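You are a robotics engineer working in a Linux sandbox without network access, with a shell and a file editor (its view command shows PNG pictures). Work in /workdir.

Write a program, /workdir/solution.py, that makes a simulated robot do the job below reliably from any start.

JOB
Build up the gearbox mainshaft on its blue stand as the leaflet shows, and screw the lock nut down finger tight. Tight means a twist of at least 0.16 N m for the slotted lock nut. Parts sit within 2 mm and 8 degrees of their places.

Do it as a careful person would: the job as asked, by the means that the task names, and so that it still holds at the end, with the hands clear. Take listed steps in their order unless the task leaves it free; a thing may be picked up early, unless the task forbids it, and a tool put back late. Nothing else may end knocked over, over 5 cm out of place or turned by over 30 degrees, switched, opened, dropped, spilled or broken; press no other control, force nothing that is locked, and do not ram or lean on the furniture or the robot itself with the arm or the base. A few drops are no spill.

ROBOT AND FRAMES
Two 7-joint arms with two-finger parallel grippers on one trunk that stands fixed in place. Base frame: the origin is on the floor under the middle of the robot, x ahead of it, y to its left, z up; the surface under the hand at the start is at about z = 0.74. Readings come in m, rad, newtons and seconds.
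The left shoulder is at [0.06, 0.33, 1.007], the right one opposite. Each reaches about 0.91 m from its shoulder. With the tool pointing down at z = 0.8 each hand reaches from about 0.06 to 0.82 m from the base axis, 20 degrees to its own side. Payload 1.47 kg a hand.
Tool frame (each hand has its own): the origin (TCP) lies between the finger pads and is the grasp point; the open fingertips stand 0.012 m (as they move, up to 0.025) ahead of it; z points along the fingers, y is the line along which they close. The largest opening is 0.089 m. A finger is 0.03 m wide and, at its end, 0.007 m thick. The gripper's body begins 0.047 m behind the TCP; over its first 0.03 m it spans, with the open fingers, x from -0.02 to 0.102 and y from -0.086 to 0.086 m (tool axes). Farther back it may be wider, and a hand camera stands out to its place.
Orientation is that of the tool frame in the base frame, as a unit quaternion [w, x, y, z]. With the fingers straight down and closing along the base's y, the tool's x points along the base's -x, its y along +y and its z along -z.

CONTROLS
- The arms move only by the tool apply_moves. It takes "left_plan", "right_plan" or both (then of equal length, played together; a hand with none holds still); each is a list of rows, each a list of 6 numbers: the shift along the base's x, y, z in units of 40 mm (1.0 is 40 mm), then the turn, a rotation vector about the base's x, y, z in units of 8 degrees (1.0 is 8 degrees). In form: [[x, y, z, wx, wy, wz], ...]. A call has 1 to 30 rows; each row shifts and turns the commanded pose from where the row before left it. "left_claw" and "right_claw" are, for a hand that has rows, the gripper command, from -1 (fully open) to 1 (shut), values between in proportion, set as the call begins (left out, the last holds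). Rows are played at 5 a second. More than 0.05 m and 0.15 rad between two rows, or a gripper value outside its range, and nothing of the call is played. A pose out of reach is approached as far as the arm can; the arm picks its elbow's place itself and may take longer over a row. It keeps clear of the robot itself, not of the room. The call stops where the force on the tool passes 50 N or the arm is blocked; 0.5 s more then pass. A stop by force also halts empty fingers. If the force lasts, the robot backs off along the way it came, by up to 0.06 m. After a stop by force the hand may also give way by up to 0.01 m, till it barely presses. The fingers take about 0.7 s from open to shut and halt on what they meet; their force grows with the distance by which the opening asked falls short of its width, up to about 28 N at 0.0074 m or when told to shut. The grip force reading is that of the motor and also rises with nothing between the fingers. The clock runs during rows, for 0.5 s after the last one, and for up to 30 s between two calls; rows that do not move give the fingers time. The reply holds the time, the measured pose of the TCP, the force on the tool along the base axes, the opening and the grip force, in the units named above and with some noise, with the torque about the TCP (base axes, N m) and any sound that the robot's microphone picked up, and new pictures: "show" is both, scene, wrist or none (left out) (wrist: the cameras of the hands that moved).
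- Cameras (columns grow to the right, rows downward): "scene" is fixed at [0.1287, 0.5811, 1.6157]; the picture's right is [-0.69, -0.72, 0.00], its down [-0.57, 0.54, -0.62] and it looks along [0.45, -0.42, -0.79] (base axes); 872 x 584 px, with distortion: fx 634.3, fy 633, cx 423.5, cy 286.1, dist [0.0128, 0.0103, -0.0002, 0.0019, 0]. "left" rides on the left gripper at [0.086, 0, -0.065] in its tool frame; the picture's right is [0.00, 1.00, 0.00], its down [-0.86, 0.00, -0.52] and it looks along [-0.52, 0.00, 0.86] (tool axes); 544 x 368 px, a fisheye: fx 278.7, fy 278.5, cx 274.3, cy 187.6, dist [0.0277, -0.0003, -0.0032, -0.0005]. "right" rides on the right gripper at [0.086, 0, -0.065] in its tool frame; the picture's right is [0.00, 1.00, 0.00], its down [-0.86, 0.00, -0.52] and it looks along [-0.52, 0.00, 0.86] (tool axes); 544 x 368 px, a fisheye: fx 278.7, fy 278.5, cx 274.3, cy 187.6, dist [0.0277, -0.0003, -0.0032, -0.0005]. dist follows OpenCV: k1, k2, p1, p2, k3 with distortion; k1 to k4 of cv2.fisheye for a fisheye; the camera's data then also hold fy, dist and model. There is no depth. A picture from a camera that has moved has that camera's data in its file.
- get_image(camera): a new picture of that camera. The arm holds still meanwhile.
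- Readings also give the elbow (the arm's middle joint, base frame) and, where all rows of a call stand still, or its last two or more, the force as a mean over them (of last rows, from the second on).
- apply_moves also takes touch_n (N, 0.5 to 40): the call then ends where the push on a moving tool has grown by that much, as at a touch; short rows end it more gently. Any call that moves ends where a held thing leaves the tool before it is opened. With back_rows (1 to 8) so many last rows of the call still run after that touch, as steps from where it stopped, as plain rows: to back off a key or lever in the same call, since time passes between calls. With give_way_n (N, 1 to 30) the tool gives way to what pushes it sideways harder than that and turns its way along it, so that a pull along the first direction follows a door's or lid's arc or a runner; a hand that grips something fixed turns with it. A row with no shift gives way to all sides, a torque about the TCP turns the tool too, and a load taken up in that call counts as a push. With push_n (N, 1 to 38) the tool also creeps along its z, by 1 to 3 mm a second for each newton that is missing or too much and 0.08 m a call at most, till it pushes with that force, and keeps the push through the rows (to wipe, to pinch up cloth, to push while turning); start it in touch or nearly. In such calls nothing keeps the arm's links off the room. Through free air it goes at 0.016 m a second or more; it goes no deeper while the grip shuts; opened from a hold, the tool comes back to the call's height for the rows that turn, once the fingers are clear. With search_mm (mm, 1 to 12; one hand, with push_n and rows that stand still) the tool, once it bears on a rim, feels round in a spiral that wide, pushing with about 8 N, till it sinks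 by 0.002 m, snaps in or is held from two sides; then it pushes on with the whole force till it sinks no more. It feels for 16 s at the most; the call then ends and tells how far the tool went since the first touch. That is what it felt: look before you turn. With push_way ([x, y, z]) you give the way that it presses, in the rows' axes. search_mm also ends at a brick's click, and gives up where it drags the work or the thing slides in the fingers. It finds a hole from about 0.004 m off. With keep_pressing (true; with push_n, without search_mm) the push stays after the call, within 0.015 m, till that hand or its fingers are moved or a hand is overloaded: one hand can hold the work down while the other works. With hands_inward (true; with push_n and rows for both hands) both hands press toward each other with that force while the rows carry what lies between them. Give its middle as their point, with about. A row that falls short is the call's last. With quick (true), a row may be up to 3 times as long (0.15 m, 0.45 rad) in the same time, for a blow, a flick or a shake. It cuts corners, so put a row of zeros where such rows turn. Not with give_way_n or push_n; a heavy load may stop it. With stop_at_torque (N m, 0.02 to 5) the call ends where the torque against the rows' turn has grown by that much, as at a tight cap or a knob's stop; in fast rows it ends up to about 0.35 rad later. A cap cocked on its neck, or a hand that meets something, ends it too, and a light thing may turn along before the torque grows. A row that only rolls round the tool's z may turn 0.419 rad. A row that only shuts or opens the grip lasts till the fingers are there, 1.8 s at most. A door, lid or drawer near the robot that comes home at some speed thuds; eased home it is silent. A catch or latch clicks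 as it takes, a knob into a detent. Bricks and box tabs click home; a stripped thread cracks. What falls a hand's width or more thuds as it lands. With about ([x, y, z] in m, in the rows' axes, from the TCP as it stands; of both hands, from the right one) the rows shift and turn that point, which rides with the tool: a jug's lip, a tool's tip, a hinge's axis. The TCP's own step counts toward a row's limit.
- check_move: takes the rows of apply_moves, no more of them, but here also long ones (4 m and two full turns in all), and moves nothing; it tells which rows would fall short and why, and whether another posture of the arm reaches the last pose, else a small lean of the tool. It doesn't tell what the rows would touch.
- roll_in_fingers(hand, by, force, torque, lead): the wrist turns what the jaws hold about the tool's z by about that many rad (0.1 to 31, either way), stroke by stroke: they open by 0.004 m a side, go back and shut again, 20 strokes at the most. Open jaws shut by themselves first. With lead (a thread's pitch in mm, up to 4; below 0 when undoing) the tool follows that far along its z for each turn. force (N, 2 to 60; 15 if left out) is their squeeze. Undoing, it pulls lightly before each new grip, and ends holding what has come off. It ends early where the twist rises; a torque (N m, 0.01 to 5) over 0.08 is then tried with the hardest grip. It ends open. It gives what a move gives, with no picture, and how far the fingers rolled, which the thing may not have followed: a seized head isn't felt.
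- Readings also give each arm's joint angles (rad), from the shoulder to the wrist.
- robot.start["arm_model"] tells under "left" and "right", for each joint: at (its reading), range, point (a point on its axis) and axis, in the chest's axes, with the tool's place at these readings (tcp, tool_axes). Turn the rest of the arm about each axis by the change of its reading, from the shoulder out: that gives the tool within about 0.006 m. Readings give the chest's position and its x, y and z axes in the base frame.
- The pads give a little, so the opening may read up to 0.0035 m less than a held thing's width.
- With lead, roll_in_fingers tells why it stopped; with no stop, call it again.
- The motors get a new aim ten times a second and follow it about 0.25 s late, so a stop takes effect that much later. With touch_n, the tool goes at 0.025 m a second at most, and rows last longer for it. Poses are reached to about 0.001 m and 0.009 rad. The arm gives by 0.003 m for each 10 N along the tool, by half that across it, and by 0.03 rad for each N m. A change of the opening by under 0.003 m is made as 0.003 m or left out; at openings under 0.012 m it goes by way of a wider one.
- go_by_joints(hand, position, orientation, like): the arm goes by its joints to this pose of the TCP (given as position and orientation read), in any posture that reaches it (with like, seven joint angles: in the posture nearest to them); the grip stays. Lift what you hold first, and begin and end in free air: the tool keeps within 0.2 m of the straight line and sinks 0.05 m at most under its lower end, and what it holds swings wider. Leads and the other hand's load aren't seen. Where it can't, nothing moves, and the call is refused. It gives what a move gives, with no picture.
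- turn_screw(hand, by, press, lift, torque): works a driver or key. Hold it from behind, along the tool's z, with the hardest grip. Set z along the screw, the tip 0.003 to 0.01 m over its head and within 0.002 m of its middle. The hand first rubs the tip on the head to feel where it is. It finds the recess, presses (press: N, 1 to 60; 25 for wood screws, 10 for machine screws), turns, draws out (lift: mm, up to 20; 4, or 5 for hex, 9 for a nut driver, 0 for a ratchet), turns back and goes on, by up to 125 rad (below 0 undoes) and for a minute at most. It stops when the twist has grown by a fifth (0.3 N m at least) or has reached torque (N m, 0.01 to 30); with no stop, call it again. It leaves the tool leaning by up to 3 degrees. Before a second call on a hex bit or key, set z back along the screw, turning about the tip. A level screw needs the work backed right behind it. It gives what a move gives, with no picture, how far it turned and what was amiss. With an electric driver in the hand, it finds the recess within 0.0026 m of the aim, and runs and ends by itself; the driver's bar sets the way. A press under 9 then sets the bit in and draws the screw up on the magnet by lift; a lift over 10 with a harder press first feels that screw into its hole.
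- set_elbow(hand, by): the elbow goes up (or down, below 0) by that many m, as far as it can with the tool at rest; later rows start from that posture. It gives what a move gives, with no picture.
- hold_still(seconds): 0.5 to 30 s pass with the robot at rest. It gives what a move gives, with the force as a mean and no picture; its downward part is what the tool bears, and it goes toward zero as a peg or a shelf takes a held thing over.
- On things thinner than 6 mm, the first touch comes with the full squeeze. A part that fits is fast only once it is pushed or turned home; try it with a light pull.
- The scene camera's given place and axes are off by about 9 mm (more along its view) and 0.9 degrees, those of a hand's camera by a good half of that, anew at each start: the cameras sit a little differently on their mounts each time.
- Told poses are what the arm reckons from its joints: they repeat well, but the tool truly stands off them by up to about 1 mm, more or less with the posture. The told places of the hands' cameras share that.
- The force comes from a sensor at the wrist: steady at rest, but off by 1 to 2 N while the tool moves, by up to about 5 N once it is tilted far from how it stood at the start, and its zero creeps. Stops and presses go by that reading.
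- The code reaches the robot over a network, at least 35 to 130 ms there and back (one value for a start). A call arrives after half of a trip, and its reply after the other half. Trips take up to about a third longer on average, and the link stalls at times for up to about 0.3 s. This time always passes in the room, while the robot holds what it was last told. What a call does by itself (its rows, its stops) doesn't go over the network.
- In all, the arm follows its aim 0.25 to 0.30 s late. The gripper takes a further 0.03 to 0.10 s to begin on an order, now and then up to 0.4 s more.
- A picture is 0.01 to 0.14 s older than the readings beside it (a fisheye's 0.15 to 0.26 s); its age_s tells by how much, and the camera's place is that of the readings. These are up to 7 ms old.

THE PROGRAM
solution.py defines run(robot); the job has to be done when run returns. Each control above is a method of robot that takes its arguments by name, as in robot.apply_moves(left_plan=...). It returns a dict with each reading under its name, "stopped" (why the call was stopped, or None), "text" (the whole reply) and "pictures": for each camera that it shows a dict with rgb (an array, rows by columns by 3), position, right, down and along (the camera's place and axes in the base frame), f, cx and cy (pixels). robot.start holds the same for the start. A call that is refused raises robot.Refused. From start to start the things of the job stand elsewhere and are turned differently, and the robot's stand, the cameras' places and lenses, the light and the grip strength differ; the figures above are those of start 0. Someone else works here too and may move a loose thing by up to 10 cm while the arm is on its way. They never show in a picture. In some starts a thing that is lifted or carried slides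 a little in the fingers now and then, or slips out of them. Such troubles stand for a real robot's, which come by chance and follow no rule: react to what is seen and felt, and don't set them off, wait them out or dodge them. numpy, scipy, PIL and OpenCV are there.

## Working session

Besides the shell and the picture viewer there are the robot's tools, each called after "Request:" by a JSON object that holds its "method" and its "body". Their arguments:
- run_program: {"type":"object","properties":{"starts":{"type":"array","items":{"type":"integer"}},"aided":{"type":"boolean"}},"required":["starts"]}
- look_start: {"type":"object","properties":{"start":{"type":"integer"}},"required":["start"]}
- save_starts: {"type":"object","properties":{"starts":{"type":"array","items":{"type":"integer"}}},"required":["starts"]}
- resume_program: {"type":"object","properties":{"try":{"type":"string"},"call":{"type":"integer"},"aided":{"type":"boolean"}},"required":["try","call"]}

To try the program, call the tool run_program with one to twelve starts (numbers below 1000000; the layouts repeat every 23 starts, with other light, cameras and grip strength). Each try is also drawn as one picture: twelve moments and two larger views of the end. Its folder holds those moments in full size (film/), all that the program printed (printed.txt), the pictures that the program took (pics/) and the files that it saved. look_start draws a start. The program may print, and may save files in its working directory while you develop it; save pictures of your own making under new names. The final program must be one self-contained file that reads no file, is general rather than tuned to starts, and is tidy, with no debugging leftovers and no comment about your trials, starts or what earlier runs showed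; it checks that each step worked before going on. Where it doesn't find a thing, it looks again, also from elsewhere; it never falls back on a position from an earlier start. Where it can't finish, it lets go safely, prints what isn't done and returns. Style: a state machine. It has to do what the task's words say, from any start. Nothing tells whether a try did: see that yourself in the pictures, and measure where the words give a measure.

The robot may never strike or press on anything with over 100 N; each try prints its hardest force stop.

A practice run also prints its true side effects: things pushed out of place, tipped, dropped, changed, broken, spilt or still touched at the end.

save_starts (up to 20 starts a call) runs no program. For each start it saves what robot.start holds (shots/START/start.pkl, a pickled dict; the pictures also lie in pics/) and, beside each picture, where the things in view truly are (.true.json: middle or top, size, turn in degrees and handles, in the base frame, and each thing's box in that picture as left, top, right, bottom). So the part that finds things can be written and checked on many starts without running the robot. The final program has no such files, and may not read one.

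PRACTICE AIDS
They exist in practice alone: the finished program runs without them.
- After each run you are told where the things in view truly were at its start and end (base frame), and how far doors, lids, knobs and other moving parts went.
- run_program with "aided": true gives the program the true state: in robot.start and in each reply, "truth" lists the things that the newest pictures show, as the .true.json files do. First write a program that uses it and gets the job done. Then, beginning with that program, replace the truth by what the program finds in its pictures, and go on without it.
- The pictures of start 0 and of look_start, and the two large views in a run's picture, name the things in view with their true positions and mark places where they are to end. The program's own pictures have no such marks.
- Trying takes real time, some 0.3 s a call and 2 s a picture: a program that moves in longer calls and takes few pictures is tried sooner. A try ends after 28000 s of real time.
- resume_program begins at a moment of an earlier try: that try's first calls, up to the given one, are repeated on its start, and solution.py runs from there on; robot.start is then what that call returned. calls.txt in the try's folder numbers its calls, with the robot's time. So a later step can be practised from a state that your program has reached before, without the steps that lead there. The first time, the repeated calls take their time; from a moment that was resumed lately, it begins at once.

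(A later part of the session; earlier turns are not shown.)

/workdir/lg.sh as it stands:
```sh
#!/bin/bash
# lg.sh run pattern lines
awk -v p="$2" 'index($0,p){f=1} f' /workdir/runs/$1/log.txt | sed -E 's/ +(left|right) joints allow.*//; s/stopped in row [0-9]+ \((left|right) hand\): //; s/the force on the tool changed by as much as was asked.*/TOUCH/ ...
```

Request:
{"method": "run_program", "body": {"starts": [216,217,218,219,220,221,222,223,224,225,226,227], "aided": true}}

```text
start 216: the program ran to its end; ended at 1346 s after 907 calls; force stops 0; side effects: none; picture: runs/039_start216/film.png
truly, at the start (base frame, m): bronze thrust washer middle [0.66, -0.118, 0.759], turned -90.0 degrees; large needle bearing middle [0.534, 0.056, 0.753], turned -140.0 degrees; large gear middle [0.765, 0.412, 0.761], turned 40.0 degrees; brass synchro ring middle [0.743, -0.028, 0.761], turned -90.0 degrees; splined hub middle [0.71, 0.157, 0.748], turned -3.0 degrees; grooved sleeve middle [0.555, 0.491, 0.75], turned -21.0 degrees; brass synchro ring middle [0.743, -0.118, 0.761], turned -90.0 degrees; small needle bearing middle [0.77, 0.088, 0.752], turned -108.0 degrees; medium gear middle [0.5, 0.165, 0.752], turned -90.0 degrees; black spacer middle [0.384, 0.044, 0.747], turned -152.0 degrees; small gear middle [0.505, 0.396, 0.757], turned 95.0 degrees; ball bearing middle [0.404, -0.085, 0.746], turned 136.0 degrees; steel washer middle [0.525, -0.118, 0.759], turned -90.0 degrees; slotted lock nut middle [0.461, 0.28, 0.746], turned 116.0 degrees
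truly, at the end (base frame, m): large gear middle [0.64, 0.127, 0.8], turned 9.0 degrees; grooved sleeve middle [0.64, 0.127, 0.821], turned -30.0 degrees; brass synchro ring middle [0.641, 0.127, 0.832], turned 168.0 degrees; medium gear middle [0.641, 0.127, 0.841], turned -67.0 degrees; black spacer middle [0.64, 0.127, 0.86], turned -119.0 degrees; small gear middle [0.64, 0.127, 0.877], turned 122.0 degrees; ball bearing middle [0.64, 0.127, 0.892], turned -163.0 degrees; steel washer middle [0.64, 0.127, 0.899], turned -89.0 degrees; slotted lock nut middle [0.64, 0.127, 0.907], turned -174.0 degrees
bronze thrust washer: -0.2 mm from its seat
large needle bearing: -0.5 mm from its seat
large gear: -0.3 mm from its seat
brass synchro ring: -0.6 mm from its seat
splined hub: -0.2 mm from its seat
grooved sleeve: the grooved sleeve slipped out of the fingers
grooved sleeve: it has moved
grooved sleeve: -0.5 mm from its seat
brass synchro ring: -0.6 mm from its seat
small needle bearing: -0.5 mm from its seat
medium gear: +0.0 mm from its seat
black spacer: -0.1 mm from its seat
small gear: +0.1 mm from its seat
ball bearing: +0.2 mm from its seat
steel washer: +0.2 mm from its seat
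slotted lock nut: +9.7 mm from its seat
slotted lock nut: +0.8 mm from its seat
The mainshaft is built up and the lock nut is tight.

start 217: the program ran to its end; ended at 1692 s after 1131 calls; force stops 0; side effects: none; picture: runs/039_start217/film.png
truly, at the start (base frame, m): bronze thrust washer middle [0.61, -0.115, 0.759], turned -98.0 degrees; large needle bearing middle [0.657, 0.086, 0.753], turned 95.0 degrees; large gear middle [0.846, 0.46, 0.753], turned 85.0 degrees; brass synchro ring middle [0.704, -0.037, 0.761], turned -98.0 degrees; splined hub middle [0.61, 0.285, 0.756], turned -176.0 degrees; grooved sleeve middle [0.617, 0.384, 0.758], turned -34.0 degrees; brass synchro ring middle [0.692, -0.126, 0.761], turned -98.0 degrees; small needle bearing middle [0.438, 0.117, 0.752], turned 99.0 degrees; medium gear middle [0.576, 0.166, 0.757], turned 75.0 degrees; black spacer middle [0.808, -0.164, 0.747], turned 159.0 degrees; small gear middle [0.434, 0.351, 0.749], turned 34.0 degrees; ball bearing middle [0.773, 0.126, 0.746], turned 95.0 degrees; steel washer middle [0.476, -0.096, 0.759], turned -98.0 degrees; slotted lock nut middle [0.536, 0.432, 0.754], turned 15.0 degrees
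truly, at the end (base frame, m): large gear middle [0.64, 0.177, 0.8], turned -14.0 degrees; grooved sleeve middle [0.64, 0.177, 0.821], turned -29.0 degrees; brass synchro ring middle [0.64, 0.177, 0.832], turned -113.0 degrees; medium gear middle [0.64, 0.177, 0.841], turned -31.0 degrees; black spacer middle [0.64, 0.177, 0.86], turned -123.0 degrees; small gear middle [0.64, 0.177, 0.877], turned 62.0 degrees; ball bearing middle [0.64, 0.177, 0.892], turned -36.0 degrees; steel washer middle [0.64, 0.177, 0.899], turned -44.0 degrees; slotted lock nut middle [0.64, 0.177, 0.907], turned -9.0 degrees
bronze thrust washer: -0.6 mm from its seat
large needle bearing: the large needle bearing slipped out of the fingers
large needle bearing: -0.8 mm from its seat
large gear: it has moved
large gear: -0.4 mm from its seat
brass synchro ring: -0.5 mm from its seat
splined hub: -0.2 mm from its seat
grooved sleeve: it is not where it was seen
grooved sleeve: -0.6 mm from its seat
brass synchro ring: -0.8 mm from its seat
small needle bearing: -0.7 mm from its seat
medium gear: -0.3 mm from its seat
black spacer: the black spacer slipped out of the fingers
black spacer: -0.2 mm from its seat
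small gear: +0.0 mm from its seat
ball bearing: +0.1 mm from its seat
steel washer: -0.1 mm from its seat
slotted lock nut: the slotted lock nut slipped out of the fingers
slotted lock nut: +9.5 mm from its seat
slotted lock nut: +0.5 mm from its seat
The mainshaft is built up and the lock nut is tight.

start 218: the program ran to its end; ended at 1754 s after 1158 calls; force stops 0; side effects: none; picture: runs/039_start218/film.png
truly, at the start (base frame, m): bronze thrust washer middle [0.673, -0.165, 0.759], turned -90.0 degrees; large needle bearing middle [0.564, 0.06, 0.756], turned -94.0 degrees; large gear middle [0.747, 0.056, 0.753], turned -180.0 degrees; brass synchro ring middle [0.756, -0.075, 0.761], turned -90.0 degrees; splined hub middle [0.624, 0.242, 0.756], turned 135.0 degrees; grooved sleeve middle [0.571, 0.453, 0.75], turned -53.0 degrees; brass synchro ring middle [0.756, -0.165, 0.761], turned -90.0 degrees; small needle bearing middle [0.535, -0.013, 0.756], turned -128.0 degrees; medium gear middle [0.52, 0.291, 0.76], turned -122.0 degrees; black spacer middle [0.531, 0.09, 0.747], turned -113.0 degrees; small gear middle [0.459, 0.04, 0.749], turned -94.0 degrees; ball bearing middle [0.411, -0.132, 0.746], turned -80.0 degrees; steel washer middle [0.538, -0.166, 0.759], turned -90.0 degrees; slotted lock nut middle [0.509, 0.148, 0.754], turned -170.0 degrees
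truly, at the end (base frame, m): large gear middle [0.64, 0.077, 0.8], turned 168.0 degrees; grooved sleeve middle [0.64, 0.077, 0.821], turned -111.0 degrees; brass synchro ring middle [0.64, 0.077, 0.832], turned -135.0 degrees; medium gear middle [0.641, 0.077, 0.841], turned -109.0 degrees; black spacer middle [0.64, 0.077, 0.86], turned -111.0 degrees; small gear middle [0.64, 0.077, 0.877], turned -58.0 degrees; ball bearing middle [0.64, 0.077, 0.892], turned -6.0 degrees; steel washer middle [0.64, 0.077, 0.899], turned -93.0 degrees; slotted lock nut middle [0.64, 0.077, 0.907], turned -154.0 degrees
bronze thrust washer: it has moved
bronze thrust washer: +0.1 mm from its seat
large needle bearing: it has moved
large needle bearing: it is not where it was seen
large needle bearing: it has moved
large needle bearing: -0.5 mm from its seat
large gear: -0.2 mm from its seat
brass synchro ring: -0.5 mm from its seat
splined hub: -0.1 mm from its seat
grooved sleeve: -0.4 mm from its seat
brass synchro ring: it is not where it was seen
brass synchro ring: -0.2 mm from its seat
small needle bearing: +0.0 mm from its seat
medium gear: +0.1 mm from its seat
black spacer: -0.0 mm from its seat
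small gear: +0.3 mm from its seat
ball bearing: it has moved
ball bearing: +0.2 mm from its seat
steel washer: +0.4 mm from its seat
slotted lock nut: +9.9 mm from its seat
slotted lock nut: +1.1 mm from its seat
The mainshaft is built up and the lock nut is tight.

start 219: the program ran to its end; ended at 1340 s after 863 calls; force stops 0; side effects: none; picture: runs/039_start219/film.png
truly, at the start (base frame, m): bronze thrust washer middle [0.665, -0.023, 0.759], turned -88.0 degrees; large needle bearing middle [0.609, -0.087, 0.758], turned -117.0 degrees; large gear middle [0.762, 0.446, 0.761], turned 97.0 degrees; brass synchro ring middle [0.744, 0.07, 0.761], turned -88.0 degrees; splined hub middle [0.65, 0.31, 0.753], turned 26.0 degrees; grooved sleeve middle [0.724, 0.585, 0.75], turned -55.0 degrees; brass synchro ring middle [0.748, -0.02, 0.761], turned -88.0 degrees; small needle bearing middle [0.462, 0.2, 0.752], turned -125.0 degrees; medium gear middle [0.497, 0.545, 0.753], turned -47.0 degrees; black spacer middle [0.526, 0.261, 0.747], turned -104.0 degrees; small gear middle [0.567, 0.352, 0.757], turned 101.0 degrees; ball bearing middle [0.744, 0.2, 0.746], turned 115.0 degrees; steel washer middle [0.53, -0.029, 0.759], turned -88.0 degrees; slotted lock nut middle [0.452, 0.311, 0.746], turned 27.0 degrees
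truly, at the end (base frame, m): large gear middle [0.64, 0.227, 0.8], turned 63.0 degrees; grooved sleeve middle [0.64, 0.227, 0.821], turned -110.0 degrees; brass synchro ring middle [0.64, 0.227, 0.832], turned -136.0 degrees; medium gear middle [0.64, 0.227, 0.841], turned -125.0 degrees; black spacer middle [0.64, 0.227, 0.86], turned -94.0 degrees; small gear middle [0.64, 0.227, 0.877], turned 118.0 degrees; ball bearing middle [0.64, 0.227, 0.892], turned -54.0 degrees; steel washer middle [0.64, 0.227, 0.899], turned -42.0 degrees; slotted lock nut middle [0.64, 0.227, 0.907], turned 54.0 degrees
bronze thrust washer: -0.2 mm from its seat
large needle bearing: the large needle bearing slipped out of the fingers
large needle bearing: -0.5 mm from its seat
large gear: -0.0 mm from its seat
brass synchro ring: -0.2 mm from its seat
splined hub: the splined hub slipped out of the fingers
splined hub: +0.0 mm from its seat
grooved sleeve: -0.6 mm from its seat
brass synchro ring: -0.3 mm from its seat
small needle bearing: -0.5 mm from its seat
medium gear: -0.0 mm from its seat
black spacer: +0.0 mm from its seat
small gear: +0.1 mm from its seat
ball bearing: +0.2 mm from its seat
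steel washer: +0.3 mm from its seat
slotted lock nut: +9.9 mm from its seat
slotted lock nut: +1.1 mm from its seat
The mainshaft is built up and the lock nut is tight.

start 220: the program ran to its end; ended at 1256 s after 808 calls; force stops 0; side effects: none; picture: runs/039_start220/film.png
truly, at the start (base frame, m): bronze thrust washer middle [0.564, -0.047, 0.759], turned -101.0 degrees; large needle bearing middle [0.481, 0.198, 0.753], turned 125.0 degrees; large gear middle [0.692, 0.469, 0.761], turned 123.0 degrees; brass synchro ring middle [0.663, 0.025, 0.761], turned -101.0 degrees; splined hub middle [0.417, 0.406, 0.748], turned -30.0 degrees; grooved sleeve middle [0.851, 0.492, 0.75], turned 169.0 degrees; brass synchro ring middle [0.646, -0.063, 0.761], turned -101.0 degrees; small needle bearing middle [0.713, 0.255, 0.754], turned 93.0 degrees; medium gear middle [0.536, 0.309, 0.756], turned -96.0 degrees; black spacer middle [0.385, -0.067, 0.752], turned -31.0 degrees; small gear middle [0.711, 0.603, 0.749], turned -52.0 degrees; ball bearing middle [0.501, 0.107, 0.754], turned 112.0 degrees; steel washer middle [0.432, -0.02, 0.759], turned -101.0 degrees; slotted lock nut middle [0.561, 0.542, 0.75], turned -8.0 degrees
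truly, at the end (base frame, m): large gear middle [0.64, 0.227, 0.8], turned 107.0 degrees; grooved sleeve middle [0.64, 0.227, 0.821], turned 110.0 degrees; brass synchro ring middle [0.641, 0.227, 0.832], turned -101.0 degrees; medium gear middle [0.64, 0.227, 0.841], turned -92.0 degrees; black spacer middle [0.64, 0.227, 0.86], turned 20.0 degrees; small gear middle [0.64, 0.227, 0.877], turned -118.0 degrees; ball bearing middle [0.64, 0.227, 0.892], turned 152.0 degrees; steel washer middle [0.64, 0.227, 0.899], turned -64.0 degrees; slotted lock nut middle [0.64, 0.227, 0.907], turned 170.0 degrees; parts board middle [0.635, 0.427, 0.751], turned -90.0 degrees
bronze thrust washer: -0.2 mm from its seat
large needle bearing: -0.5 mm from its seat
large gear: -0.3 mm from its seat
brass synchro ring: -0.7 mm from its seat
splined hub: -0.5 mm from its seat
grooved sleeve: -0.6 mm from its seat
brass synchro ring: -0.6 mm from its seat
small needle bearing: -0.6 mm from its seat
medium gear: -0.3 mm from its seat
black spacer: +0.1 mm from its seat
small gear: -0.0 mm from its seat
ball bearing: -0.0 mm from its seat
steel washer: +0.1 mm from its seat
slotted lock nut: the slotted lock nut slipped out of the fingers
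slotted lock nut: +9.5 mm from its seat
slotted lock nut: +0.9 mm from its seat
The mainshaft is built up and the lock nut is tight.

start 221: the program ran to its end; ended at 1524 s after 983 calls; force stops 0; side effects: none; picture: runs/039_start221/film.png
truly, at the start (base frame, m): bronze thrust washer middle [0.66, -0.118, 0.759], turned -90.0 degrees; large needle bearing middle [0.361, -0.079, 0.753], turned -82.0 degrees; large gear middle [0.762, 0.099, 0.753], turned -31.0 degrees; brass synchro ring middle [0.743, -0.028, 0.761], turned -90.0 degrees; splined hub middle [0.766, 0.35, 0.756], turned -140.0 degrees; grooved sleeve middle [0.524, 0.095, 0.75], turned -178.0 degrees; brass synchro ring middle [0.743, -0.118, 0.761], turned -90.0 degrees; small needle bearing middle [0.578, -0.231, 0.752], turned -46.0 degrees; medium gear middle [0.681, 0.442, 0.757], turned 48.0 degrees; black spacer middle [0.405, 0.008, 0.747], turned -38.0 degrees; small gear middle [0.357, 0.313, 0.749], turned 12.0 degrees; ball bearing middle [0.504, 0.179, 0.746], turned 142.0 degrees; steel washer middle [0.525, -0.118, 0.759], turned -90.0 degrees; slotted lock nut middle [0.437, 0.136, 0.746], turned -74.0 degrees
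truly, at the end (base frame, m): large gear middle [0.64, 0.127, 0.8], turned -48.0 degrees; grooved sleeve middle [0.64, 0.127, 0.821], turned 171.0 degrees; brass synchro ring middle [0.641, 0.127, 0.832], turned 162.0 degrees; medium gear middle [0.641, 0.127, 0.841], turned -26.0 degrees; black spacer middle [0.64, 0.127, 0.86], turned -3.0 degrees; small gear middle [0.64, 0.127, 0.877], turned 58.0 degrees; ball bearing middle [0.64, 0.127, 0.892], turned -174.0 degrees; steel washer middle [0.64, 0.127, 0.899], turned -91.0 degrees; slotted lock nut middle [0.64, 0.127, 0.907], turned -45.0 degrees
bronze thrust washer: it is not where it was seen
bronze thrust washer: +0.3 mm from its seat
large needle bearing: -0.4 mm from its seat
large gear: -0.2 mm from its seat
brass synchro ring: the brass synchro ring slipped out of the fingers
brass synchro ring: it has moved
brass synchro ring: the brass synchro ring slipped out of the fingers
brass synchro ring: -0.1 mm from its seat
splined hub: -0.1 mm from its seat
grooved sleeve: -0.2 mm from its seat
brass synchro ring: the brass synchro ring slipped out of the fingers
brass synchro ring: -0.3 mm from its seat
small needle bearing: -0.1 mm from its seat
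medium gear: +0.1 mm from its seat
black spacer: +0.4 mm from its seat
small gear: +0.3 mm from its seat
ball bearing: +0.5 mm from its seat
steel washer: +0.0 mm from its seat
slotted lock nut: +10.0 mm from its seat
slotted lock nut: +1.0 mm from its seat
The mainshaft is built up and the lock nut is tight.

start 222: the program ran to its end; ended at 1997 s after 1051 calls; force stops 0; side effects: none; picture: runs/039_start222/film.png
truly, at the start (base frame, m): bronze thrust washer middle [0.652, -0.161, 0.759], turned -90.0 degrees; large needle bearing middle [0.686, -0.254, 0.753], turned 9.0 degrees; large gear middle [0.732, 0.444, 0.753], turned -30.0 degrees; brass synchro ring middle [0.736, -0.071, 0.761], turned -90.0 degrees; splined hub middle [0.41, 0.072, 0.748], turned -47.0 degrees; grooved sleeve middle [0.624, 0.225, 0.758], turned 38.0 degrees; brass synchro ring middle [0.735, -0.161, 0.761], turned -90.0 degrees; small needle bearing middle [0.517, -0.272, 0.752], turned -171.0 degrees; medium gear middle [0.398, 0.175, 0.752], turned -2.0 degrees; black spacer middle [0.587, 0.136, 0.753], turned -157.0 degrees; small gear middle [0.477, 0.373, 0.755], turned -171.0 degrees; ball bearing middle [0.755, 0.115, 0.746], turned -3.0 degrees; steel washer middle [0.517, -0.159, 0.759], turned -90.0 degrees; slotted lock nut middle [0.53, 0.045, 0.746], turned -88.0 degrees
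truly, at the end (base frame, m): large gear middle [0.64, 0.077, 0.8], turned -81.0 degrees; grooved sleeve middle [0.64, 0.077, 0.821], turned 32.0 degrees; brass synchro ring middle [0.64, 0.077, 0.832], turned 175.0 degrees; medium gear middle [0.64, 0.077, 0.841], turned 26.0 degrees; black spacer middle [0.64, 0.077, 0.86], turned 159.0 degrees; small gear middle [0.64, 0.077, 0.877], turned -178.0 degrees; ball bearing middle [0.64, 0.077, 0.892], turned -13.0 degrees; steel washer middle [0.64, 0.077, 0.899], turned -90.0 degrees; slotted lock nut middle [0.64, 0.077, 0.907], turned -109.0 degrees
bronze thrust washer: +0.1 mm from its seat
large needle bearing: +14.0 mm from its seat
large needle bearing: +14.5 mm from its seat
large needle bearing: +14.6 mm from its seat
large needle bearing: +14.1 mm from its seat
large needle bearing: +14.6 mm from its seat
large needle bearing: +14.6 mm from its seat
large needle bearing: +14.5 mm from its seat
large needle bearing: -0.1 mm from its seat
large gear: -0.1 mm from its seat
brass synchro ring: -0.5 mm from its seat
splined hub: -0.0 mm from its seat
grooved sleeve: -0.6 mm from its seat
brass synchro ring: -0.5 mm from its seat
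small needle bearing: -0.3 mm from its seat
medium gear: -0.1 mm from its seat
black spacer: -0.1 mm from its seat
small gear: +0.3 mm from its seat
ball bearing: +0.1 mm from its seat
steel washer: -0.3 mm from its seat
slotted lock nut: +9.7 mm from its seat
slotted lock nut: +0.7 mm from its seat
The mainshaft is built up and the lock nut is tight.

start 223: the program ran to its end; ended at 1167 s after 741 calls; force stops 0; side effects: none; picture: runs/039_start223/film.png
truly, at the start (base frame, m): bronze thrust washer middle [0.657, -0.089, 0.759], turned -72.0 degrees; large needle bearing middle [0.84, -0.119, 0.753], turned -108.0 degrees; large gear middle [0.8, 0.486, 0.758], turned 157.0 degrees; brass synchro ring middle [0.707, 0.023, 0.761], turned -72.0 degrees; splined hub middle [0.755, 0.302, 0.756], turned -69.0 degrees; grooved sleeve middle [0.76, 0.147, 0.75], turned -79.0 degrees; brass synchro ring middle [0.735, -0.062, 0.761], turned -72.0 degrees; small needle bearing middle [0.441, 0.146, 0.752], turned -167.0 degrees; medium gear middle [0.423, 0.28, 0.752], turned -44.0 degrees; black spacer middle [0.468, -0.039, 0.755], turned 43.0 degrees; small gear middle [0.624, 0.454, 0.757], turned -165.0 degrees; ball bearing middle [0.547, 0.163, 0.746], turned 32.0 degrees; steel washer middle [0.528, -0.131, 0.759], turned -72.0 degrees; slotted lock nut middle [0.524, 0.264, 0.751], turned -112.0 degrees
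truly, at the end (base frame, m): large gear middle [0.64, 0.177, 0.8], turned 103.0 degrees; grooved sleeve middle [0.64, 0.177, 0.821], turned 132.0 degrees; brass synchro ring middle [0.64, 0.177, 0.832], turned 164.0 degrees; medium gear middle [0.64, 0.177, 0.841], turned -22.0 degrees; black spacer middle [0.64, 0.177, 0.86], turned 91.0 degrees; small gear middle [0.64, 0.177, 0.877], turned -122.0 degrees; ball bearing middle [0.64, 0.177, 0.892], turned 32.0 degrees; steel washer middle [0.64, 0.177, 0.899], turned -42.0 degrees; slotted lock nut middle [0.64, 0.177, 0.907], turned -127.0 degrees
bronze thrust washer: -0.2 mm from its seat
large needle bearing: -0.7 mm from its seat
large gear: -0.3 mm from its seat
brass synchro ring: -0.3 mm from its seat
splined hub: -0.2 mm from its seat
grooved sleeve: -0.6 mm from its seat
brass synchro ring: -0.9 mm from its seat
small needle bearing: -0.4 mm from its seat
medium gear: -0.4 mm from its seat
black spacer: +0.0 mm from its seat
small gear: -0.0 mm from its seat
ball bearing: +0.1 mm from its seat
steel washer: +0.1 mm from its seat
slotted lock nut: +9.8 mm from its seat
slotted lock nut: +0.7 mm from its seat
The mainshaft is built up and the lock nut is tight.

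start 224: the program ran to its end; ended at 1631 s after 1022 calls; force stops 0; side effects: none; picture: runs/039_start224/film.png
truly, at the start (base frame, m): bronze thrust washer middle [0.66, -0.068, 0.759], turned -90.0 degrees; large needle bearing middle [0.508, 0.149, 0.753], turned 169.0 degrees; large gear middle [0.621, 0.564, 0.753], turned -18.0 degrees; brass synchro ring middle [0.743, 0.022, 0.761], turned -90.0 degrees; splined hub middle [0.427, 0.356, 0.748], turned -155.0 degrees; grooved sleeve middle [0.532, 0.374, 0.758], turned 43.0 degrees; brass synchro ring middle [0.743, -0.068, 0.761], turned -90.0 degrees; small needle bearing middle [0.567, 0.113, 0.752], turned -165.0 degrees; medium gear middle [0.756, 0.168, 0.752], turned 144.0 degrees; black spacer middle [0.713, -0.161, 0.747], turned -35.0 degrees; small gear middle [0.425, 0.159, 0.749], turned -66.0 degrees; ball bearing middle [0.653, 0.078, 0.752], turned 99.0 degrees; steel washer middle [0.525, -0.068, 0.759], turned -90.0 degrees; slotted lock nut middle [0.545, 0.235, 0.746], turned -17.0 degrees
truly, at the end (base frame, m): large gear middle [0.64, 0.177, 0.8], turned -93.0 degrees; grooved sleeve middle [0.64, 0.177, 0.821], turned 52.0 degrees; brass synchro ring middle [0.64, 0.177, 0.832], turned 152.0 degrees; medium gear middle [0.641, 0.177, 0.841], turned 130.0 degrees; black spacer middle [0.64, 0.177, 0.86], turned -54.0 degrees; small gear middle [0.64, 0.177, 0.877], turned 2.0 degrees; ball bearing middle [0.64, 0.177, 0.892], turned -35.0 degrees; steel washer middle [0.64, 0.177, 0.899], turned -25.0 degrees; slotted lock nut middle [0.64, 0.177, 0.907], turned 8.0 degrees; parts board middle [0.635, 0.377, 0.751], turned -90.0 degrees
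bronze thrust washer: -0.5 mm from its seat
large needle bearing: -0.5 mm from its seat
large gear: -0.3 mm from its seat
brass synchro ring: -0.4 mm from its seat
splined hub: -0.0 mm from its seat
grooved sleeve: it is not where it was seen
grooved sleeve: it has moved
grooved sleeve: -0.7 mm from its seat
brass synchro ring: -0.6 mm from its seat
small needle bearing: -0.4 mm from its seat
medium gear: -0.1 mm from its seat
black spacer: -0.3 mm from its seat
small gear: the small gear slipped out of the fingers
small gear: +0.2 mm from its seat
ball bearing: +0.1 mm from its seat
steel washer: +0.2 mm from its seat
slotted lock nut: the slotted lock nut slipped out of the fingers
slotted lock nut: +9.7 mm from its seat
slotted lock nut: +0.9 mm from its seat
The mainshaft is built up and the lock nut is tight.

start 225: the program ran to its end; ended at 1154 s after 720 calls; force stops 0; side effects: none; picture: runs/039_start225/film.png
truly, at the start (base frame, m): bronze thrust washer middle [0.67, -0.004, 0.759], turned -89.0 degrees; large needle bearing middle [0.375, 0.02, 0.753], turned -27.0 degrees; large gear middle [0.728, 0.515, 0.761], turned 84.0 degrees; brass synchro ring middle [0.751, 0.088, 0.761], turned -89.0 degrees; splined hub middle [0.565, 0.628, 0.748], turned 162.0 degrees; grooved sleeve middle [0.654, 0.303, 0.759], turned 77.0 degrees; brass synchro ring middle [0.753, -0.002, 0.761], turned -89.0 degrees; small needle bearing middle [0.766, 0.203, 0.752], turned -100.0 degrees; medium gear middle [0.44, 0.218, 0.752], turned 161.0 degrees; black spacer middle [0.711, -0.065, 0.752], turned -85.0 degrees; small gear middle [0.641, 0.424, 0.757], turned 42.0 degrees; ball bearing middle [0.435, 0.119, 0.746], turned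 -10.0 degrees; steel washer middle [0.535, -0.007, 0.759], turned -89.0 degrees; slotted lock nut middle [0.555, 0.532, 0.752], turned 120.0 degrees; yellow hose middle [0.558, -0.293, 0.743]
truly, at the end (base frame, m): large gear middle [0.64, 0.227, 0.8], turned 57.0 degrees; grooved sleeve middle [0.64, 0.227, 0.821], turned 73.0 degrees; brass synchro ring middle [0.64, 0.227, 0.832], turned 136.0 degrees; medium gear middle [0.64, 0.227, 0.841], turned -177.0 degrees; black spacer middle [0.64, 0.227, 0.86], turned -80.0 degrees; small gear middle [0.64, 0.227, 0.877], turned 58.0 degrees; ball bearing middle [0.64, 0.227, 0.892], turned 6.0 degrees; steel washer middle [0.64, 0.227, 0.899], turned -42.0 degrees; slotted lock nut middle [0.64, 0.227, 0.907], turned -137.0 degrees
bronze thrust washer: -0.7 mm from its seat
large needle bearing: -0.9 mm from its seat
large gear: -0.5 mm from its seat
brass synchro ring: -1.0 mm from its seat
splined hub: -0.3 mm from its seat
grooved sleeve: -0.8 mm from its seat
brass synchro ring: -1.0 mm from its seat
small needle bearing: -0.7 mm from its seat
medium gear: -0.3 mm from its seat
black spacer: -0.6 mm from its seat
small gear: +0.0 mm from its seat
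ball bearing: -0.0 mm from its seat
steel washer: -0.8 mm from its seat
slotted lock nut: +9.5 mm from its seat
slotted lock nut: +0.4 mm from its seat
The mainshaft is built up and the lock nut is tight.

start 226: the program ran to its end; ended at 1252 s after 779 calls; force stops 0; side effects: none; picture: runs/039_start226/film.png
truly, at the start (base frame, m): bronze thrust washer middle [0.685, -0.026, 0.759], turned -89.0 degrees; large needle bearing middle [0.455, 0.091, 0.753], turned 56.0 degrees; large gear middle [0.671, 0.606, 0.753], turned 122.0 degrees; brass synchro ring middle [0.767, 0.065, 0.761], turned -89.0 degrees; splined hub middle [0.392, 0.304, 0.748], turned 95.0 degrees; grooved sleeve middle [0.499, 0.186, 0.75], turned 99.0 degrees; brass synchro ring middle [0.768, -0.025, 0.761], turned -89.0 degrees; small needle bearing middle [0.719, 0.167, 0.752], turned 57.0 degrees; medium gear middle [0.749, 0.263, 0.752], turned 128.0 degrees; black spacer middle [0.553, -0.135, 0.747], turned -150.0 degrees; small gear middle [0.614, 0.456, 0.757], turned -152.0 degrees; ball bearing middle [0.461, -0.09, 0.746], turned 61.0 degrees; steel washer middle [0.55, -0.027, 0.759], turned -89.0 degrees; slotted lock nut middle [0.702, 0.523, 0.754], turned -118.0 degrees; yellow hose middle [0.558, -0.293, 0.743]
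truly, at the end (base frame, m): large gear middle [0.64, 0.227, 0.8], turned 46.0 degrees; grooved sleeve middle [0.64, 0.227, 0.821], turned 132.0 degrees; brass synchro ring middle [0.64, 0.227, 0.832], turned -134.0 degrees; medium gear middle [0.64, 0.227, 0.841], turned 115.0 degrees; black spacer middle [0.64, 0.227, 0.86], turned -112.0 degrees; small gear middle [0.64, 0.227, 0.877], turned -118.0 degrees; ball bearing middle [0.64, 0.227, 0.892], turned 106.0 degrees; steel washer middle [0.64, 0.227, 0.899], turned -48.0 degrees; slotted lock nut middle [0.64, 0.227, 0.907], turned -156.0 degrees; parts board middle [0.635, 0.427, 0.751], turned -90.0 degrees
bronze thrust washer: +0.1 mm from its seat
large needle bearing: -0.4 mm from its seat
large gear: -0.0 mm from its seat
brass synchro ring: -0.7 mm from its seat
splined hub: -0.0 mm from its seat
grooved sleeve: -0.3 mm from its seat
brass synchro ring: -0.3 mm from its seat
small needle bearing: -0.4 mm from its seat
medium gear: it is not where it was seen
medium gear: +0.1 mm from its seat
black spacer: +0.2 mm from its seat
small gear: +0.2 mm from its seat
ball bearing: +0.0 mm from its seat
steel washer: +0.1 mm from its seat
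slotted lock nut: +10.0 mm from its seat
slotted lock nut: +0.8 mm from its seat
The mainshaft is built up and the lock nut is tight.

start 227: the program ran to its end; ended at 1275 s after 833 calls; force stops 0; side effects: none; picture: runs/039_start227/film.png
truly, at the start (base frame, m): bronze thrust washer middle [0.673, 0.023, 0.759], turned -85.0 degrees; large needle bearing middle [0.426, 0.31, 0.753], turned -172.0 degrees; large gear middle [0.617, 0.584, 0.761], turned -29.0 degrees; brass synchro ring middle [0.749, 0.12, 0.761], turned -85.0 degrees; splined hub middle [0.669, 0.406, 0.754], turned -74.0 degrees; grooved sleeve middle [0.749, 0.455, 0.758], turned 21.0 degrees; brass synchro ring middle [0.756, 0.03, 0.761], turned -85.0 degrees; small needle bearing middle [0.768, 0.219, 0.752], turned -124.0 degrees; medium gear middle [0.489, 0.395, 0.757], turned 9.0 degrees; black spacer middle [0.518, 0.111, 0.755], turned 3.0 degrees; small gear middle [0.706, 0.569, 0.757], turned 69.0 degrees; ball bearing middle [0.548, 0.237, 0.746], turned -142.0 degrees; steel washer middle [0.539, 0.013, 0.759], turned -85.0 degrees; slotted lock nut middle [0.483, 0.296, 0.746], turned 80.0 degrees
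truly, at the end (base frame, m): large gear middle [0.641, 0.277, 0.8], turned -108.0 degrees; grooved sleeve middle [0.64, 0.277, 0.821], turned -12.0 degrees; brass synchro ring middle [0.64, 0.277, 0.832], turned -134.0 degrees; medium gear middle [0.64, 0.277, 0.841], turned 37.0 degrees; black spacer middle [0.64, 0.277, 0.86], turned 0.0 degrees; small gear middle [0.64, 0.277, 0.877], turned 58.0 degrees; ball bearing middle [0.64, 0.277, 0.892], turned -148.0 degrees; steel washer middle [0.64, 0.277, 0.899], turned -41.0 degrees; slotted lock nut middle [0.64, 0.277, 0.907], turned 88.0 degrees
bronze thrust washer: -0.5 mm from its seat
large needle bearing: -0.4 mm from its seat
large gear: -0.2 mm from its seat
brass synchro ring: -0.6 mm from its seat
splined hub: -0.3 mm from its seat
grooved sleeve: it has moved
grooved sleeve: it is not where it was seen
grooved sleeve: -0.7 mm from its seat
brass synchro ring: -0.6 mm from its seat
small needle bearing: -0.2 mm from its seat
medium gear: -0.0 mm from its seat
black spacer: -0.1 mm from its seat
small gear: +0.1 mm from its seat
ball bearing: +0.2 mm from its seat
steel washer: -0.1 mm from its seat
slotted lock nut: +9.8 mm from its seat
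slotted lock nut: +0.8 mm from its seat
The mainshaft is built up and the lock nut is tight.
```

```bash
cd /workdir; ./lg.sh 039_start222 '== pick step 1' 92 215 | grep -v "hold_s\|go_by"
```

```text
== pick step 1 large needle bearing attempts 0 t=192 cpu=38 real=319
   grasp left lean 50 open 0.048 cost 0.59 p [ 0.683  -0.2477  0.7702] y [-0.92 -0.4   0.  ]
  #133 t=193.9 {'left_claw': -0.08108108108108114, 'd': [0.0, 0.0, 0.0], 'n': 1} -> p=[ 0.5763 -0.2513  0.8264] w=0.0487 F=[-0.4  0.  -0.1] T=[-0.01 -0.06  0.02] 
  #137 image left (pic 23)
   measure large needle bearing at [ 0.6862 -0.2551  0.753 ] tilt 0.0 score 0.45 | err [ 0.2 -1.1  0. ] true tilt 0 yaw 9.0
   grasp left lean 50 open 0.048 cost 0.47 p [ 0.6832 -0.2476  0.7702] y [-0.93 -0.37 -0.  ]
  #138 t=199.4 {'left_claw': -0.08108108108108114, 'd': [0.0, 0.0, 0.0], 'n': 1} -> p=[ 0.6833 -0.2472  0.8255] w=0.0487 F=[-1.4 -0.1 -0.5] T=[-0.05 -0.15  0.15] 
  #140 t=201.4 [-0.2, -0.0, -25.3, -0.2, 0.1, -0.3], 'n': 2} -> p=[ 0.6832 -0.247   0.8004] w=0.0487 F=[-1.2 -0.3 -0.4] T=[-0.02 -0.13  0.15] 
  #141 t=202.1 [0.0, -0.5, -0.1, 0.2, -0.0, 0.1], 'n': 1} -> p=[ 0.6832 -0.247   0.8004] w=0.0487 F=[-0.9 -0.7 -0.5] T=[ 0.   -0.11  0.13] 
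  #142 t=202.9 [0.0, -0.5, -0.1, 0.2, -0.0, 0.1], 'n': 1} -> p=[ 0.6828 -0.2484  0.7997] w=0.0487 F=[-0.7  0.2 -0.7] T=[-0.1  -0.1   0.08] 
  #143 t=203.6 [0.3, 0.5, 0.4, -0.1, 0.1, 0.2], 'n': 1} -> p=[ 0.6832 -0.2473  0.8002] w=0.0487 F=[-1.3 -0.3 -0.3] T=[-0.02 -0.14  0.16] 
  #144 t=205.5 {'touch_n': 5, 'd': [0.0, -0.3, -30.0, -0.2, 0.1, -0.3], 'n': 6} -> p=[ 0.6839 -0.2477  0.77  ] w=0.0487 F=[-1.  -0.1 -0.4] T=[-0.04 -0.12  0.13] 
  #145 t=206.5 {'left_claw': 1.0, 'd': [0.0, 0.0, 0.0], 'n': 1} -> p=[ 0.6838 -0.2479  0.7699] w=0.0316 F=[-1.   0.  -0.5] T=[-0.08 -0.13  0.12] 
  #146 t=208.4 [-0.0, -0.0, 55.0], 'n': 7} -> p=[ 0.6838 -0.2483  0.8255] w=0.0316 F=[-1.2  0.  -1. ] T=[-0.07 -0.13  0.14] 
== thread step 1 large needle bearing attempts 0 t=208 cpu=39 real=330
  #152 t=217.0 [0.0, 0.0, -24.0], 'n': 4} -> p=[0.6423 0.0837 0.9566] w=0.0316 F=[-0.1  0.2 -1. ] T=[-0.11  0.01  0.02] 
   before  [-0.008   0.      0.0167] [ 0.766   0.     -0.6428]
  #154 image left (pic 24)
   in hand large needle bearing at [0.6401 0.0755 0.94  ] tilt 0.1 score 0.21 | err [-0.9 -1.5 -1. ] true tilt 1 yaw -22.0 held [-0.0075  0.0009  0.0173] [ 0.766  -0.0001 -0.6428]
  #155 t=218.9 [1.1, 0.2, 0.0, 0.1, -0.1, -0.0], 'n': 1} -> p=[0.6431 0.083  0.9565] w=0.0316 F=[ 0.1  0.1 -1.2] T=[-0.12  0.03  0.01] 
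  #156 t=219.7 [0.3, 0.6, 0.3, 0.1, -0.1, -0.1], 'n': 1} -> p=[0.6437 0.084  0.9578] w=0.0316 F=[-0.7  0.  -1. ] T=[-0.09 -0.05  0.08] 
  #157 t=224.6 {'touch_n': 5, 'd': [0.0, 0.0, -129.1], 'n': 26} -> p=[0.6437 0.0837 0.8583] w=0.0313 F=[-0.2  0.  -0.4] T=[-0.08  0.    0.02] TOUCH
  #158 t=225.6 {'touch_n': 5, 'd': [0.0, 0.3, -29.6, 0.1, -0.0, 0.1], 'n': 6} -> p=[0.6438 0.0837 0.8584] w=0.0313 F=[-0.6  0.2 -0.2] T=[-0.07 -0.03  0.06] TOUCH
  #159 t=227.4 {'about': [-0.002199789223678028, -0.00801523514027555, -0.02994241960988242], 'give_way_n': 2, 'push_n': 10, 'push_way': [0, 0, -1], 'd': [0.0, 0.0, 0.0, 0.0, 0.0, 13.0], 'n': 6} -> p=[0.6416 0.0848 
  #160 t=229.2 {'about': [-0.0003629164794627382, -0.008486556742711843, -0.029891105790158634], 'give_way_n': 2, 'push_n': 10, 'push_way': [0, 0, -1], 'd': [0.0, 0.0, 0.0, 0.0, 0.0, 13.0], 'n': 6} -> p=[0.6392 0.08
  #161 t=230.9 {'about': [0.001745477396948969, -0.008395364015113718, -0.029868088837206486], 'give_way_n': 2, 'push_n': 10, 'push_way': [0, 0, -1], 'd': [0.0, 0.0, 0.0, 0.0, 0.0, -13.0], 'n': 6} -> p=[0.6409 0.082
  #162 t=232.7 {'about': [-0.0003978884567207297, -0.008542415179067939, -0.029874744965626476], 'give_way_n': 2, 'push_n': 10, 'push_way': [0, 0, -1], 'd': [0.0, 0.0, 0.0, 0.0, 0.0, -13.0], 'n': 6} -> p=[0.6416 0.0
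  #163 t=237.7 {'search_mm': 3, 'push_n': 10, 'push_way': [0, 0, -1], 'd': [0.0, 0.0, 0.0], 'n': 3} -> p=[0.6408 0.0839 0.8165] w=0.0313 F=[-0.6  0.1  0.4] T=[-0.07  0.03  0.06] it sank and bears again, or is held f
   foot over seat -0.6 True
  #164 t=238.8 {'left_claw': -0.0653153153153152, 'd': [0.0, 0.0, 0.0], 'n': 1} -> p=[0.6408 0.0838 0.8164] w=0.0477 F=[-0.5 -0.1 -0.3] T=[-0.03 -0.03  0.05] 
== check step 1 large needle bearing attempts 0 t=239 cpu=39 real=363
  #165 t=240.2 [0.0, 0.0, 45.5], 'n': 4} -> p=[0.6407 0.0838 0.8622] w=0.0477 F=[-0.5 -0.1 -0.8] T=[-0.1  -0.03  0.05] 
  #166 t=241.5 [3.2, 7.4, -3.5, -14.5, 4.4, 0.7], 'n': 4} -> p=[0.6441 0.0913 0.8585] w=0.0477 F=[ 0.   0.2 -0.9] T=[-0.15  0.03 -0.01] 
  #167 t=242.5 {'left_claw': 0.36936936936936937, 'd': [0.0, 0.0, 0.0], 'n': 1} -> p=[0.6441 0.0911 0.8586] w=0.0276 F=[-0.1 -0.1 -0.8] T=[-0.12  0.01  0.01] 
  #168 t=243.9 {'touch_n': 8, 'd': [-0.2, 0.1, -31.3, 0.3, 0.1, 0.2], 'n': 7} -> p=[0.6446 0.0911 0.8515] w=0.0276 F=[-0.6 -0.2 -0.3] T=[-0.09  0.04  0.  ] TOUCH
  #169 t=245.0 {'touch_n': 8, 'd': [-0.7, 0.1, -24.2, 0.4, 0.3, 0.3], 'n': 5} -> p=[0.6443 0.0905 0.8511] w=0.0276 F=[ 0.  -0.1 -1. ] T=[-0.18  0.03  0.02] TOUCH
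== reseat step 1 large needle bearing attempts 1 t=245 cpu=39 real=367
  #170 t=245.7 [0.0, 0.0, 6.0], 'n': 1} -> p=[0.6443 0.0906 0.8563] w=0.0276 F=[-0.7  0.3 -1.4] T=[-0.22  0.    0.09] 
  #171 t=246.7 {'left_claw': -0.08108108108108114, 'd': [0.0, 0.0, 0.0], 'n': 1} -> p=[0.6443 0.0905 0.8563] w=0.0484 F=[-0.5  0.4 -1.5] T=[-0.23  0.01  0.07] 
  #172 t=247.8 [-1.2, -3.6, 2.4, 5.8, -1.2, 0.1], 'n': 2} -> p=[0.6426 0.0867 0.859 ] w=0.0484 F=[-0.3  0.2 -0.8] T=[-0.13 -0.01  0.05] 
  #173 t=248.6 [0.4, 0.1, -0.2, -0.1, 0.1, -0.3], 'n': 1} -> p=[0.6433 0.0877 0.8595] w=0.0484 F=[-0.2 -0.1 -0.6] T=[-0.09  0.    0.03] 
  #174 t=249.3 [-0.1, -0.6, -0.6, -0.1, 0.1, 0.0], 'n': 1} -> p=[0.6435 0.0862 0.8581] w=0.0484 F=[-0.4  0.3 -0.5] T=[-0.1  -0.02  0.07] 
  #175 t=250.1 [-0.2, 0.5, 0.4, -0.1, 0.0, 0.1], 'n': 1} -> p=[0.6426 0.0868 0.8594] w=0.0484 F=[-0.3  0.3 -1.1] T=[-0.18  0.    0.05] 
  #176 t=251.8 {'touch_n': 5, 'd': [0.5, 0.1, -29.7, -0.1, 0.2, 0.0], 'n': 6} -> p=[0.6434 0.0869 0.8287] w=0.0484 F=[-0.2  0.1 -1.1] T=[-0.15  0.01  0.02] 
  #177 t=252.9 {'left_claw': 1.0, 'd': [0.0, 0.0, 0.0], 'n': 1} -> p=[0.6423 0.0868 0.8287] w=0.0316 F=[-2.8  0.5  0. ] T=[-0.09  0.07 -0.04] 
  #178 t=253.9 {'touch_n': 15, 'd': [0.0, 0.0, 3.0], 'n': 2} -> p=[0.6425 0.087  0.8306] w=0.0316 F=[-2.8  0.1 -2.2] T=[-0.14  0.06 -0.03] 
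   before  [-0.0067 -0.      0.0172] [ 0.8503  0.     -0.5262]
  #180 image left (pic 25)
   in hand large needle bearing at [0.6402 0.0782 0.8159] tilt 0.8 score 0.13 | err [ 0.2  1.2 13.9] true tilt 0 yaw -22.0 held [-0.0077  0.0005  0.0154] [ 0.8502 -0.0005 -0.5264]
  #181 t=255.8 {'touch_n': 12, 'd': [0.8, -2.4, 0.0, -0.0, -0.8, 0.3], 'n': 1} -> p=[0.6421 0.0866 0.8305] w=0.0316 F=[-7.1  4.3 -0.2] T=[-0.08  0.28 -0.04] 
  #182 t=256.9 {'touch_n': 5, 'd': [0.0, 0.0, -17.7], 'n': 4} -> p=[0.6422 0.0866 0.8288] w=0.0313 F=[-6.1  2.2  1. ] T=[-0.01  0.26 -0.09] TOUCH
  #183 t=257.9 {'touch_n': 5, 'd': [-0.1, 0.0, -16.0, 0.1, 0.1, 0.3], 'n': 4} -> p=[0.6421 0.0867 0.8287] w=0.0313 F=[-5.6  2.1  0.9] T=[-0.05  0.23 -0.07] TOUCH
  #184 t=259.7 {'about': [-0.0022202103337357615, -0.008802319634554148, -0.02769841902938608], 'give_way_n': 2, 'push_n': 10, 'push_way': [0, 0, -1], 'd': [0.0, 0.0, 0.0, 0.0, 0.0, 13.0], 'n': 6} -> p=[0.6392 0.087
  #185 t=261.4 {'about': [0.00024357241877992486, -0.009219710970544151, -0.027650500604849415], 'give_way_n': 2, 'push_n': 10, 'push_way': [0, 0, -1], 'd': [0.0, 0.0, 0.0, 0.0, 0.0, 13.0], 'n': 6} -> p=[0.6364 0.08
  #186 t=263.2 {'about': [0.0024345740794883275, -0.008997661798961887, -0.027617521844027326], 'give_way_n': 2, 'push_n': 10, 'push_way': [0, 0, -1], 'd': [0.0, 0.0, 0.0, 0.0, 0.0, -13.0], 'n': 6} -> p=[0.6385 0.08
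  #187 t=264.9 {'about': [0.00041932603991545747, -0.009355840158581319, -0.027602626726485058], 'give_way_n': 2, 'push_n': 10, 'push_way': [0, 0, -1], 'd': [0.0, 0.0, 0.0, 0.0, 0.0, -13.0], 'n': 6} -> p=[0.6409 0.0
  #188 t=273.7 {'search_mm': 3, 'push_n': 10, 'push_way': [0, 0, -1], 'd': [0.0, 0.0, 0.0], 'n': 3} -> p=[0.6417 0.0871 0.8269] w=0.0313 F=[ 0.1  0.  -0.7] T=[-0.13  0.03 -0.01] it sank and bears again, or is held f
  #189 t=275.6 {'about': [-0.0021213689896096843, -0.009405032179788206, -0.027507412544792498], 'give_way_n': 2, 'push_n': 10, 'push_way': [0, 0, -1], 'd': [0.0, 0.0, 0.0, 0.0, 0.0, 13.0], 'n': 6} -> p=[0.6392 0.08
  #190 t=277.4 {'about': [0.0001470299742171166, -0.009761935487540868, -0.027464442090202934], 'give_way_n': 2, 'push_n': 10, 'push_way': [0, 0, -1], 'd': [0.0, 0.0, 0.0, 0.0, 0.0, 13.0], 'n': 6} -> p=[0.6365 0.087
  #191 t=279.1 {'about': [0.0023892477687241787, -0.009665992675819413, -0.027394756109390572], 'give_way_n': 2, 'push_n': 10, 'push_way': [0, 0, -1], 'd': [0.0, 0.0, 0.0, 0.0, 0.0, -13.0], 'n': 6} -> p=[0.6388 0.08
  #192 t=280.9 {'about': [0.00024386756328997894, -0.009967644678326018, -0.02738976395992765], 'give_way_n': 2, 'push_n': 10, 'push_way': [0, 0, -1], 'd': [0.0, 0.0, 0.0, 0.0, 0.0, -13.0], 'n': 6} -> p=[0.6412 0.08
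  #193 t=293.8 {'search_mm': 3, 'push_n': 10, 'push_way': [0, 0, -1], 'd': [0.0, 0.0, 0.0], 'n': 3} -> p=[0.6428 0.0874 0.825 ] w=0.0316 F=[-0.6  0.5 -0.6] T=[-0.17  0.04  0.05] it sank and bears again, or is held f
  #194 t=295.6 {'about': [-0.0029920133253646952, -0.010054093024828958, -0.027195140214958724], 'give_way_n': 2, 'push_n': 10, 'push_way': [0, 0, -1], 'd': [0.0, 0.0, 0.0, 0.0, 0.0, 13.0], 'n': 6} -> p=[0.6398 0.08
  #195 t=297.4 {'about': [-0.0005538247785351613, -0.010698796402419802, -0.027107962211434966], 'give_way_n': 2, 'push_n': 10, 'push_way': [0, 0, -1], 'd': [0.0, 0.0, 0.0, 0.0, 0.0, 13.0], 'n': 6} -> p=[0.6371 0.08
  #196 t=299.1 {'about': [0.002033821147162551, -0.010647546073732972, -0.027057455825546972], 'give_way_n': 2, 'push_n': 10, 'push_way': [0, 0, -1], 'd': [0.0, 0.0, 0.0, 0.0, 0.0, -13.0], 'n': 6} -> p=[0.6393 0.087
  #197 t=300.9 {'about': [-0.00033002433000151044, -0.010680243615718843, -0.0271189244228609], 'give_way_n': 2, 'push_n': 10, 'push_way': [0, 0, -1], 'd': [0.0, 0.0, 0.0, 0.0, 0.0, -13.0], 'n': 6} -> p=[0.6416 0.08
  #198 t=317.6 {'search_mm': 3, 'push_n': 10, 'push_way': [0, 0, -1], 'd': [0.0, 0.0, 0.0], 'n': 3} -> p=[0.6422 0.0868 0.8233] w=0.0313 F=[-6.7  7.3 13.1] T=[-0.09 -0.07  0.01]  the left tool went since the first t
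  #199 t=319.4 {'about': [-0.0027970556549916648, -0.010493065992194808, -0.027049669634741647], 'give_way_n': 2, 'push_n': 10, 'push_way': [0, 0, -1], 'd': [0.0, 0.0, 0.0, 0.0, 0.0, 13.0], 'n': 6} -> p=[0.6393 0.08
  #200 t=321.1 {'about': [-0.00033131661076191143, -0.010907471840467697, -0.02702831605844469], 'give_way_n': 2, 'push_n': 10, 'push_way': [0, 0, -1], 'd': [0.0, 0.0, 0.0, 0.0, 0.0, 13.0], 'n': 6} -> p=[0.637  0.08
  #201 t=322.9 {'about': [0.0021668921998028168, -0.010746694471371568, -0.027007882511144166], 'give_way_n': 2, 'push_n': 10, 'push_way': [0, 0, -1], 'd': [0.0, 0.0, 0.0, 0.0, 0.0, -13.0], 'n': 6} -> p=[0.6393 0.08
  #202 t=324.6 {'about': [-0.0002604262925419709, -0.0110125419663155, -0.026986453623783824], 'give_way_n': 2, 'push_n': 10, 'push_way': [0, 0, -1], 'd': [0.0, 0.0, 0.0, 0.0, 0.0, -13.0], 'n': 6} -> p=[0.642  0.087
  #203 t=336.7 {'search_mm': 3, 'push_n': 10, 'push_way': [0, 0, -1], 'd': [0.0, 0.0, 0.0], 'n': 3} -> p=[0.6424 0.0877 0.8218] w=0.0313 F=[-1.4  0.5  0. ] T=[-0.16 -0.03  0.1 ] it sank and bears again, or is held f
  #204 t=338.5 {'about': [-0.002825161196851944, -0.011245134004954319, -0.026742812249738512], 'give_way_n': 2, 'push_n': 10, 'push_way': [0, 0, -1], 'd': [0.0, 0.0, 0.0, 0.0, 0.0, 13.0], 'n': 6} -> p=[0.6395 0.087
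  #205 t=340.2 {'about': [-0.00023773273661120697, -0.01175654809163501, -0.02667095127132435], 'give_way_n': 2, 'push_n': 10, 'push_way': [0, 0, -1], 'd': [0.0, 0.0, 0.0, 0.0, 0.0, 13.0], 'n': 6} -> p=[0.6368 0.087
  #206 t=342.0 {'about': [0.0025148178605970406, -0.011607567609355593, -0.02661865223719262], 'give_way_n': 2, 'push_n': 10, 'push_way': [0, 0, -1], 'd': [0.0, 0.0, 0.0, 0.0, 0.0, -13.0], 'n': 6} -> p=[0.639  0.087
  #207 t=343.7 {'about': [-0.00010208283555912523, -0.011841160266625295, -0.026634359091915805], 'give_way_n': 2, 'push_n': 10, 'push_way': [0, 0, -1], 'd': [0.0, 0.0, 0.0, 0.0, 0.0, -13.0], 'n': 6} -> p=[0.642  0.
  #208 t=355.9 {'search_mm': 3, 'push_n': 10, 'push_way': [0, 0, -1], 'd': [0.0, 0.0, 0.0], 'n': 3} -> p=[0.6424 0.0882 0.8205] w=0.0313 F=[-1.4  0.1 -0.5] T=[-0.13  0.04  0.08] it sank and bears again, or is held f
  #209 t=357.6 {'about': [-0.0030477560637650614, -0.012256050570716562, -0.026270001693683986], 'give_way_n': 2, 'push_n': 10, 'push_way': [0, 0, -1], 'd': [0.0, 0.0, 0.0, 0.0, 0.0, 13.0], 'n': 6} -> p=[0.6395 0.08
  #210 t=359.4 {'about': [-0.00020527115294255438, -0.01281257971042725, -0.026180302643782682], 'give_way_n': 2, 'push_n': 10, 'push_way': [0, 0, -1], 'd': [0.0, 0.0, 0.0, 0.0, 0.0, 13.0], 'n': 6} -> p=[0.6364 0.08
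  #211 t=361.1 {'about': [0.0028665511754576434, -0.012612296400475953, -0.026121359946744027], 'give_way_n': 2, 'push_n': 10, 'push_way': [0, 0, -1], 'd': [0.0, 0.0, 0.0, 0.0, 0.0, -13.0], 'n': 6} -> p=[0.6395 0.08
  #212 t=362.9 {'about': [-3.481688926509907e-05, -0.012864848440398341, -0.026155440045851686], 'give_way_n': 2, 'push_n': 10, 'push_way': [0, 0, -1], 'd': [0.0, 0.0, 0.0, 0.0, 0.0, -13.0], 'n': 6} -> p=[0.6418 0.0
```

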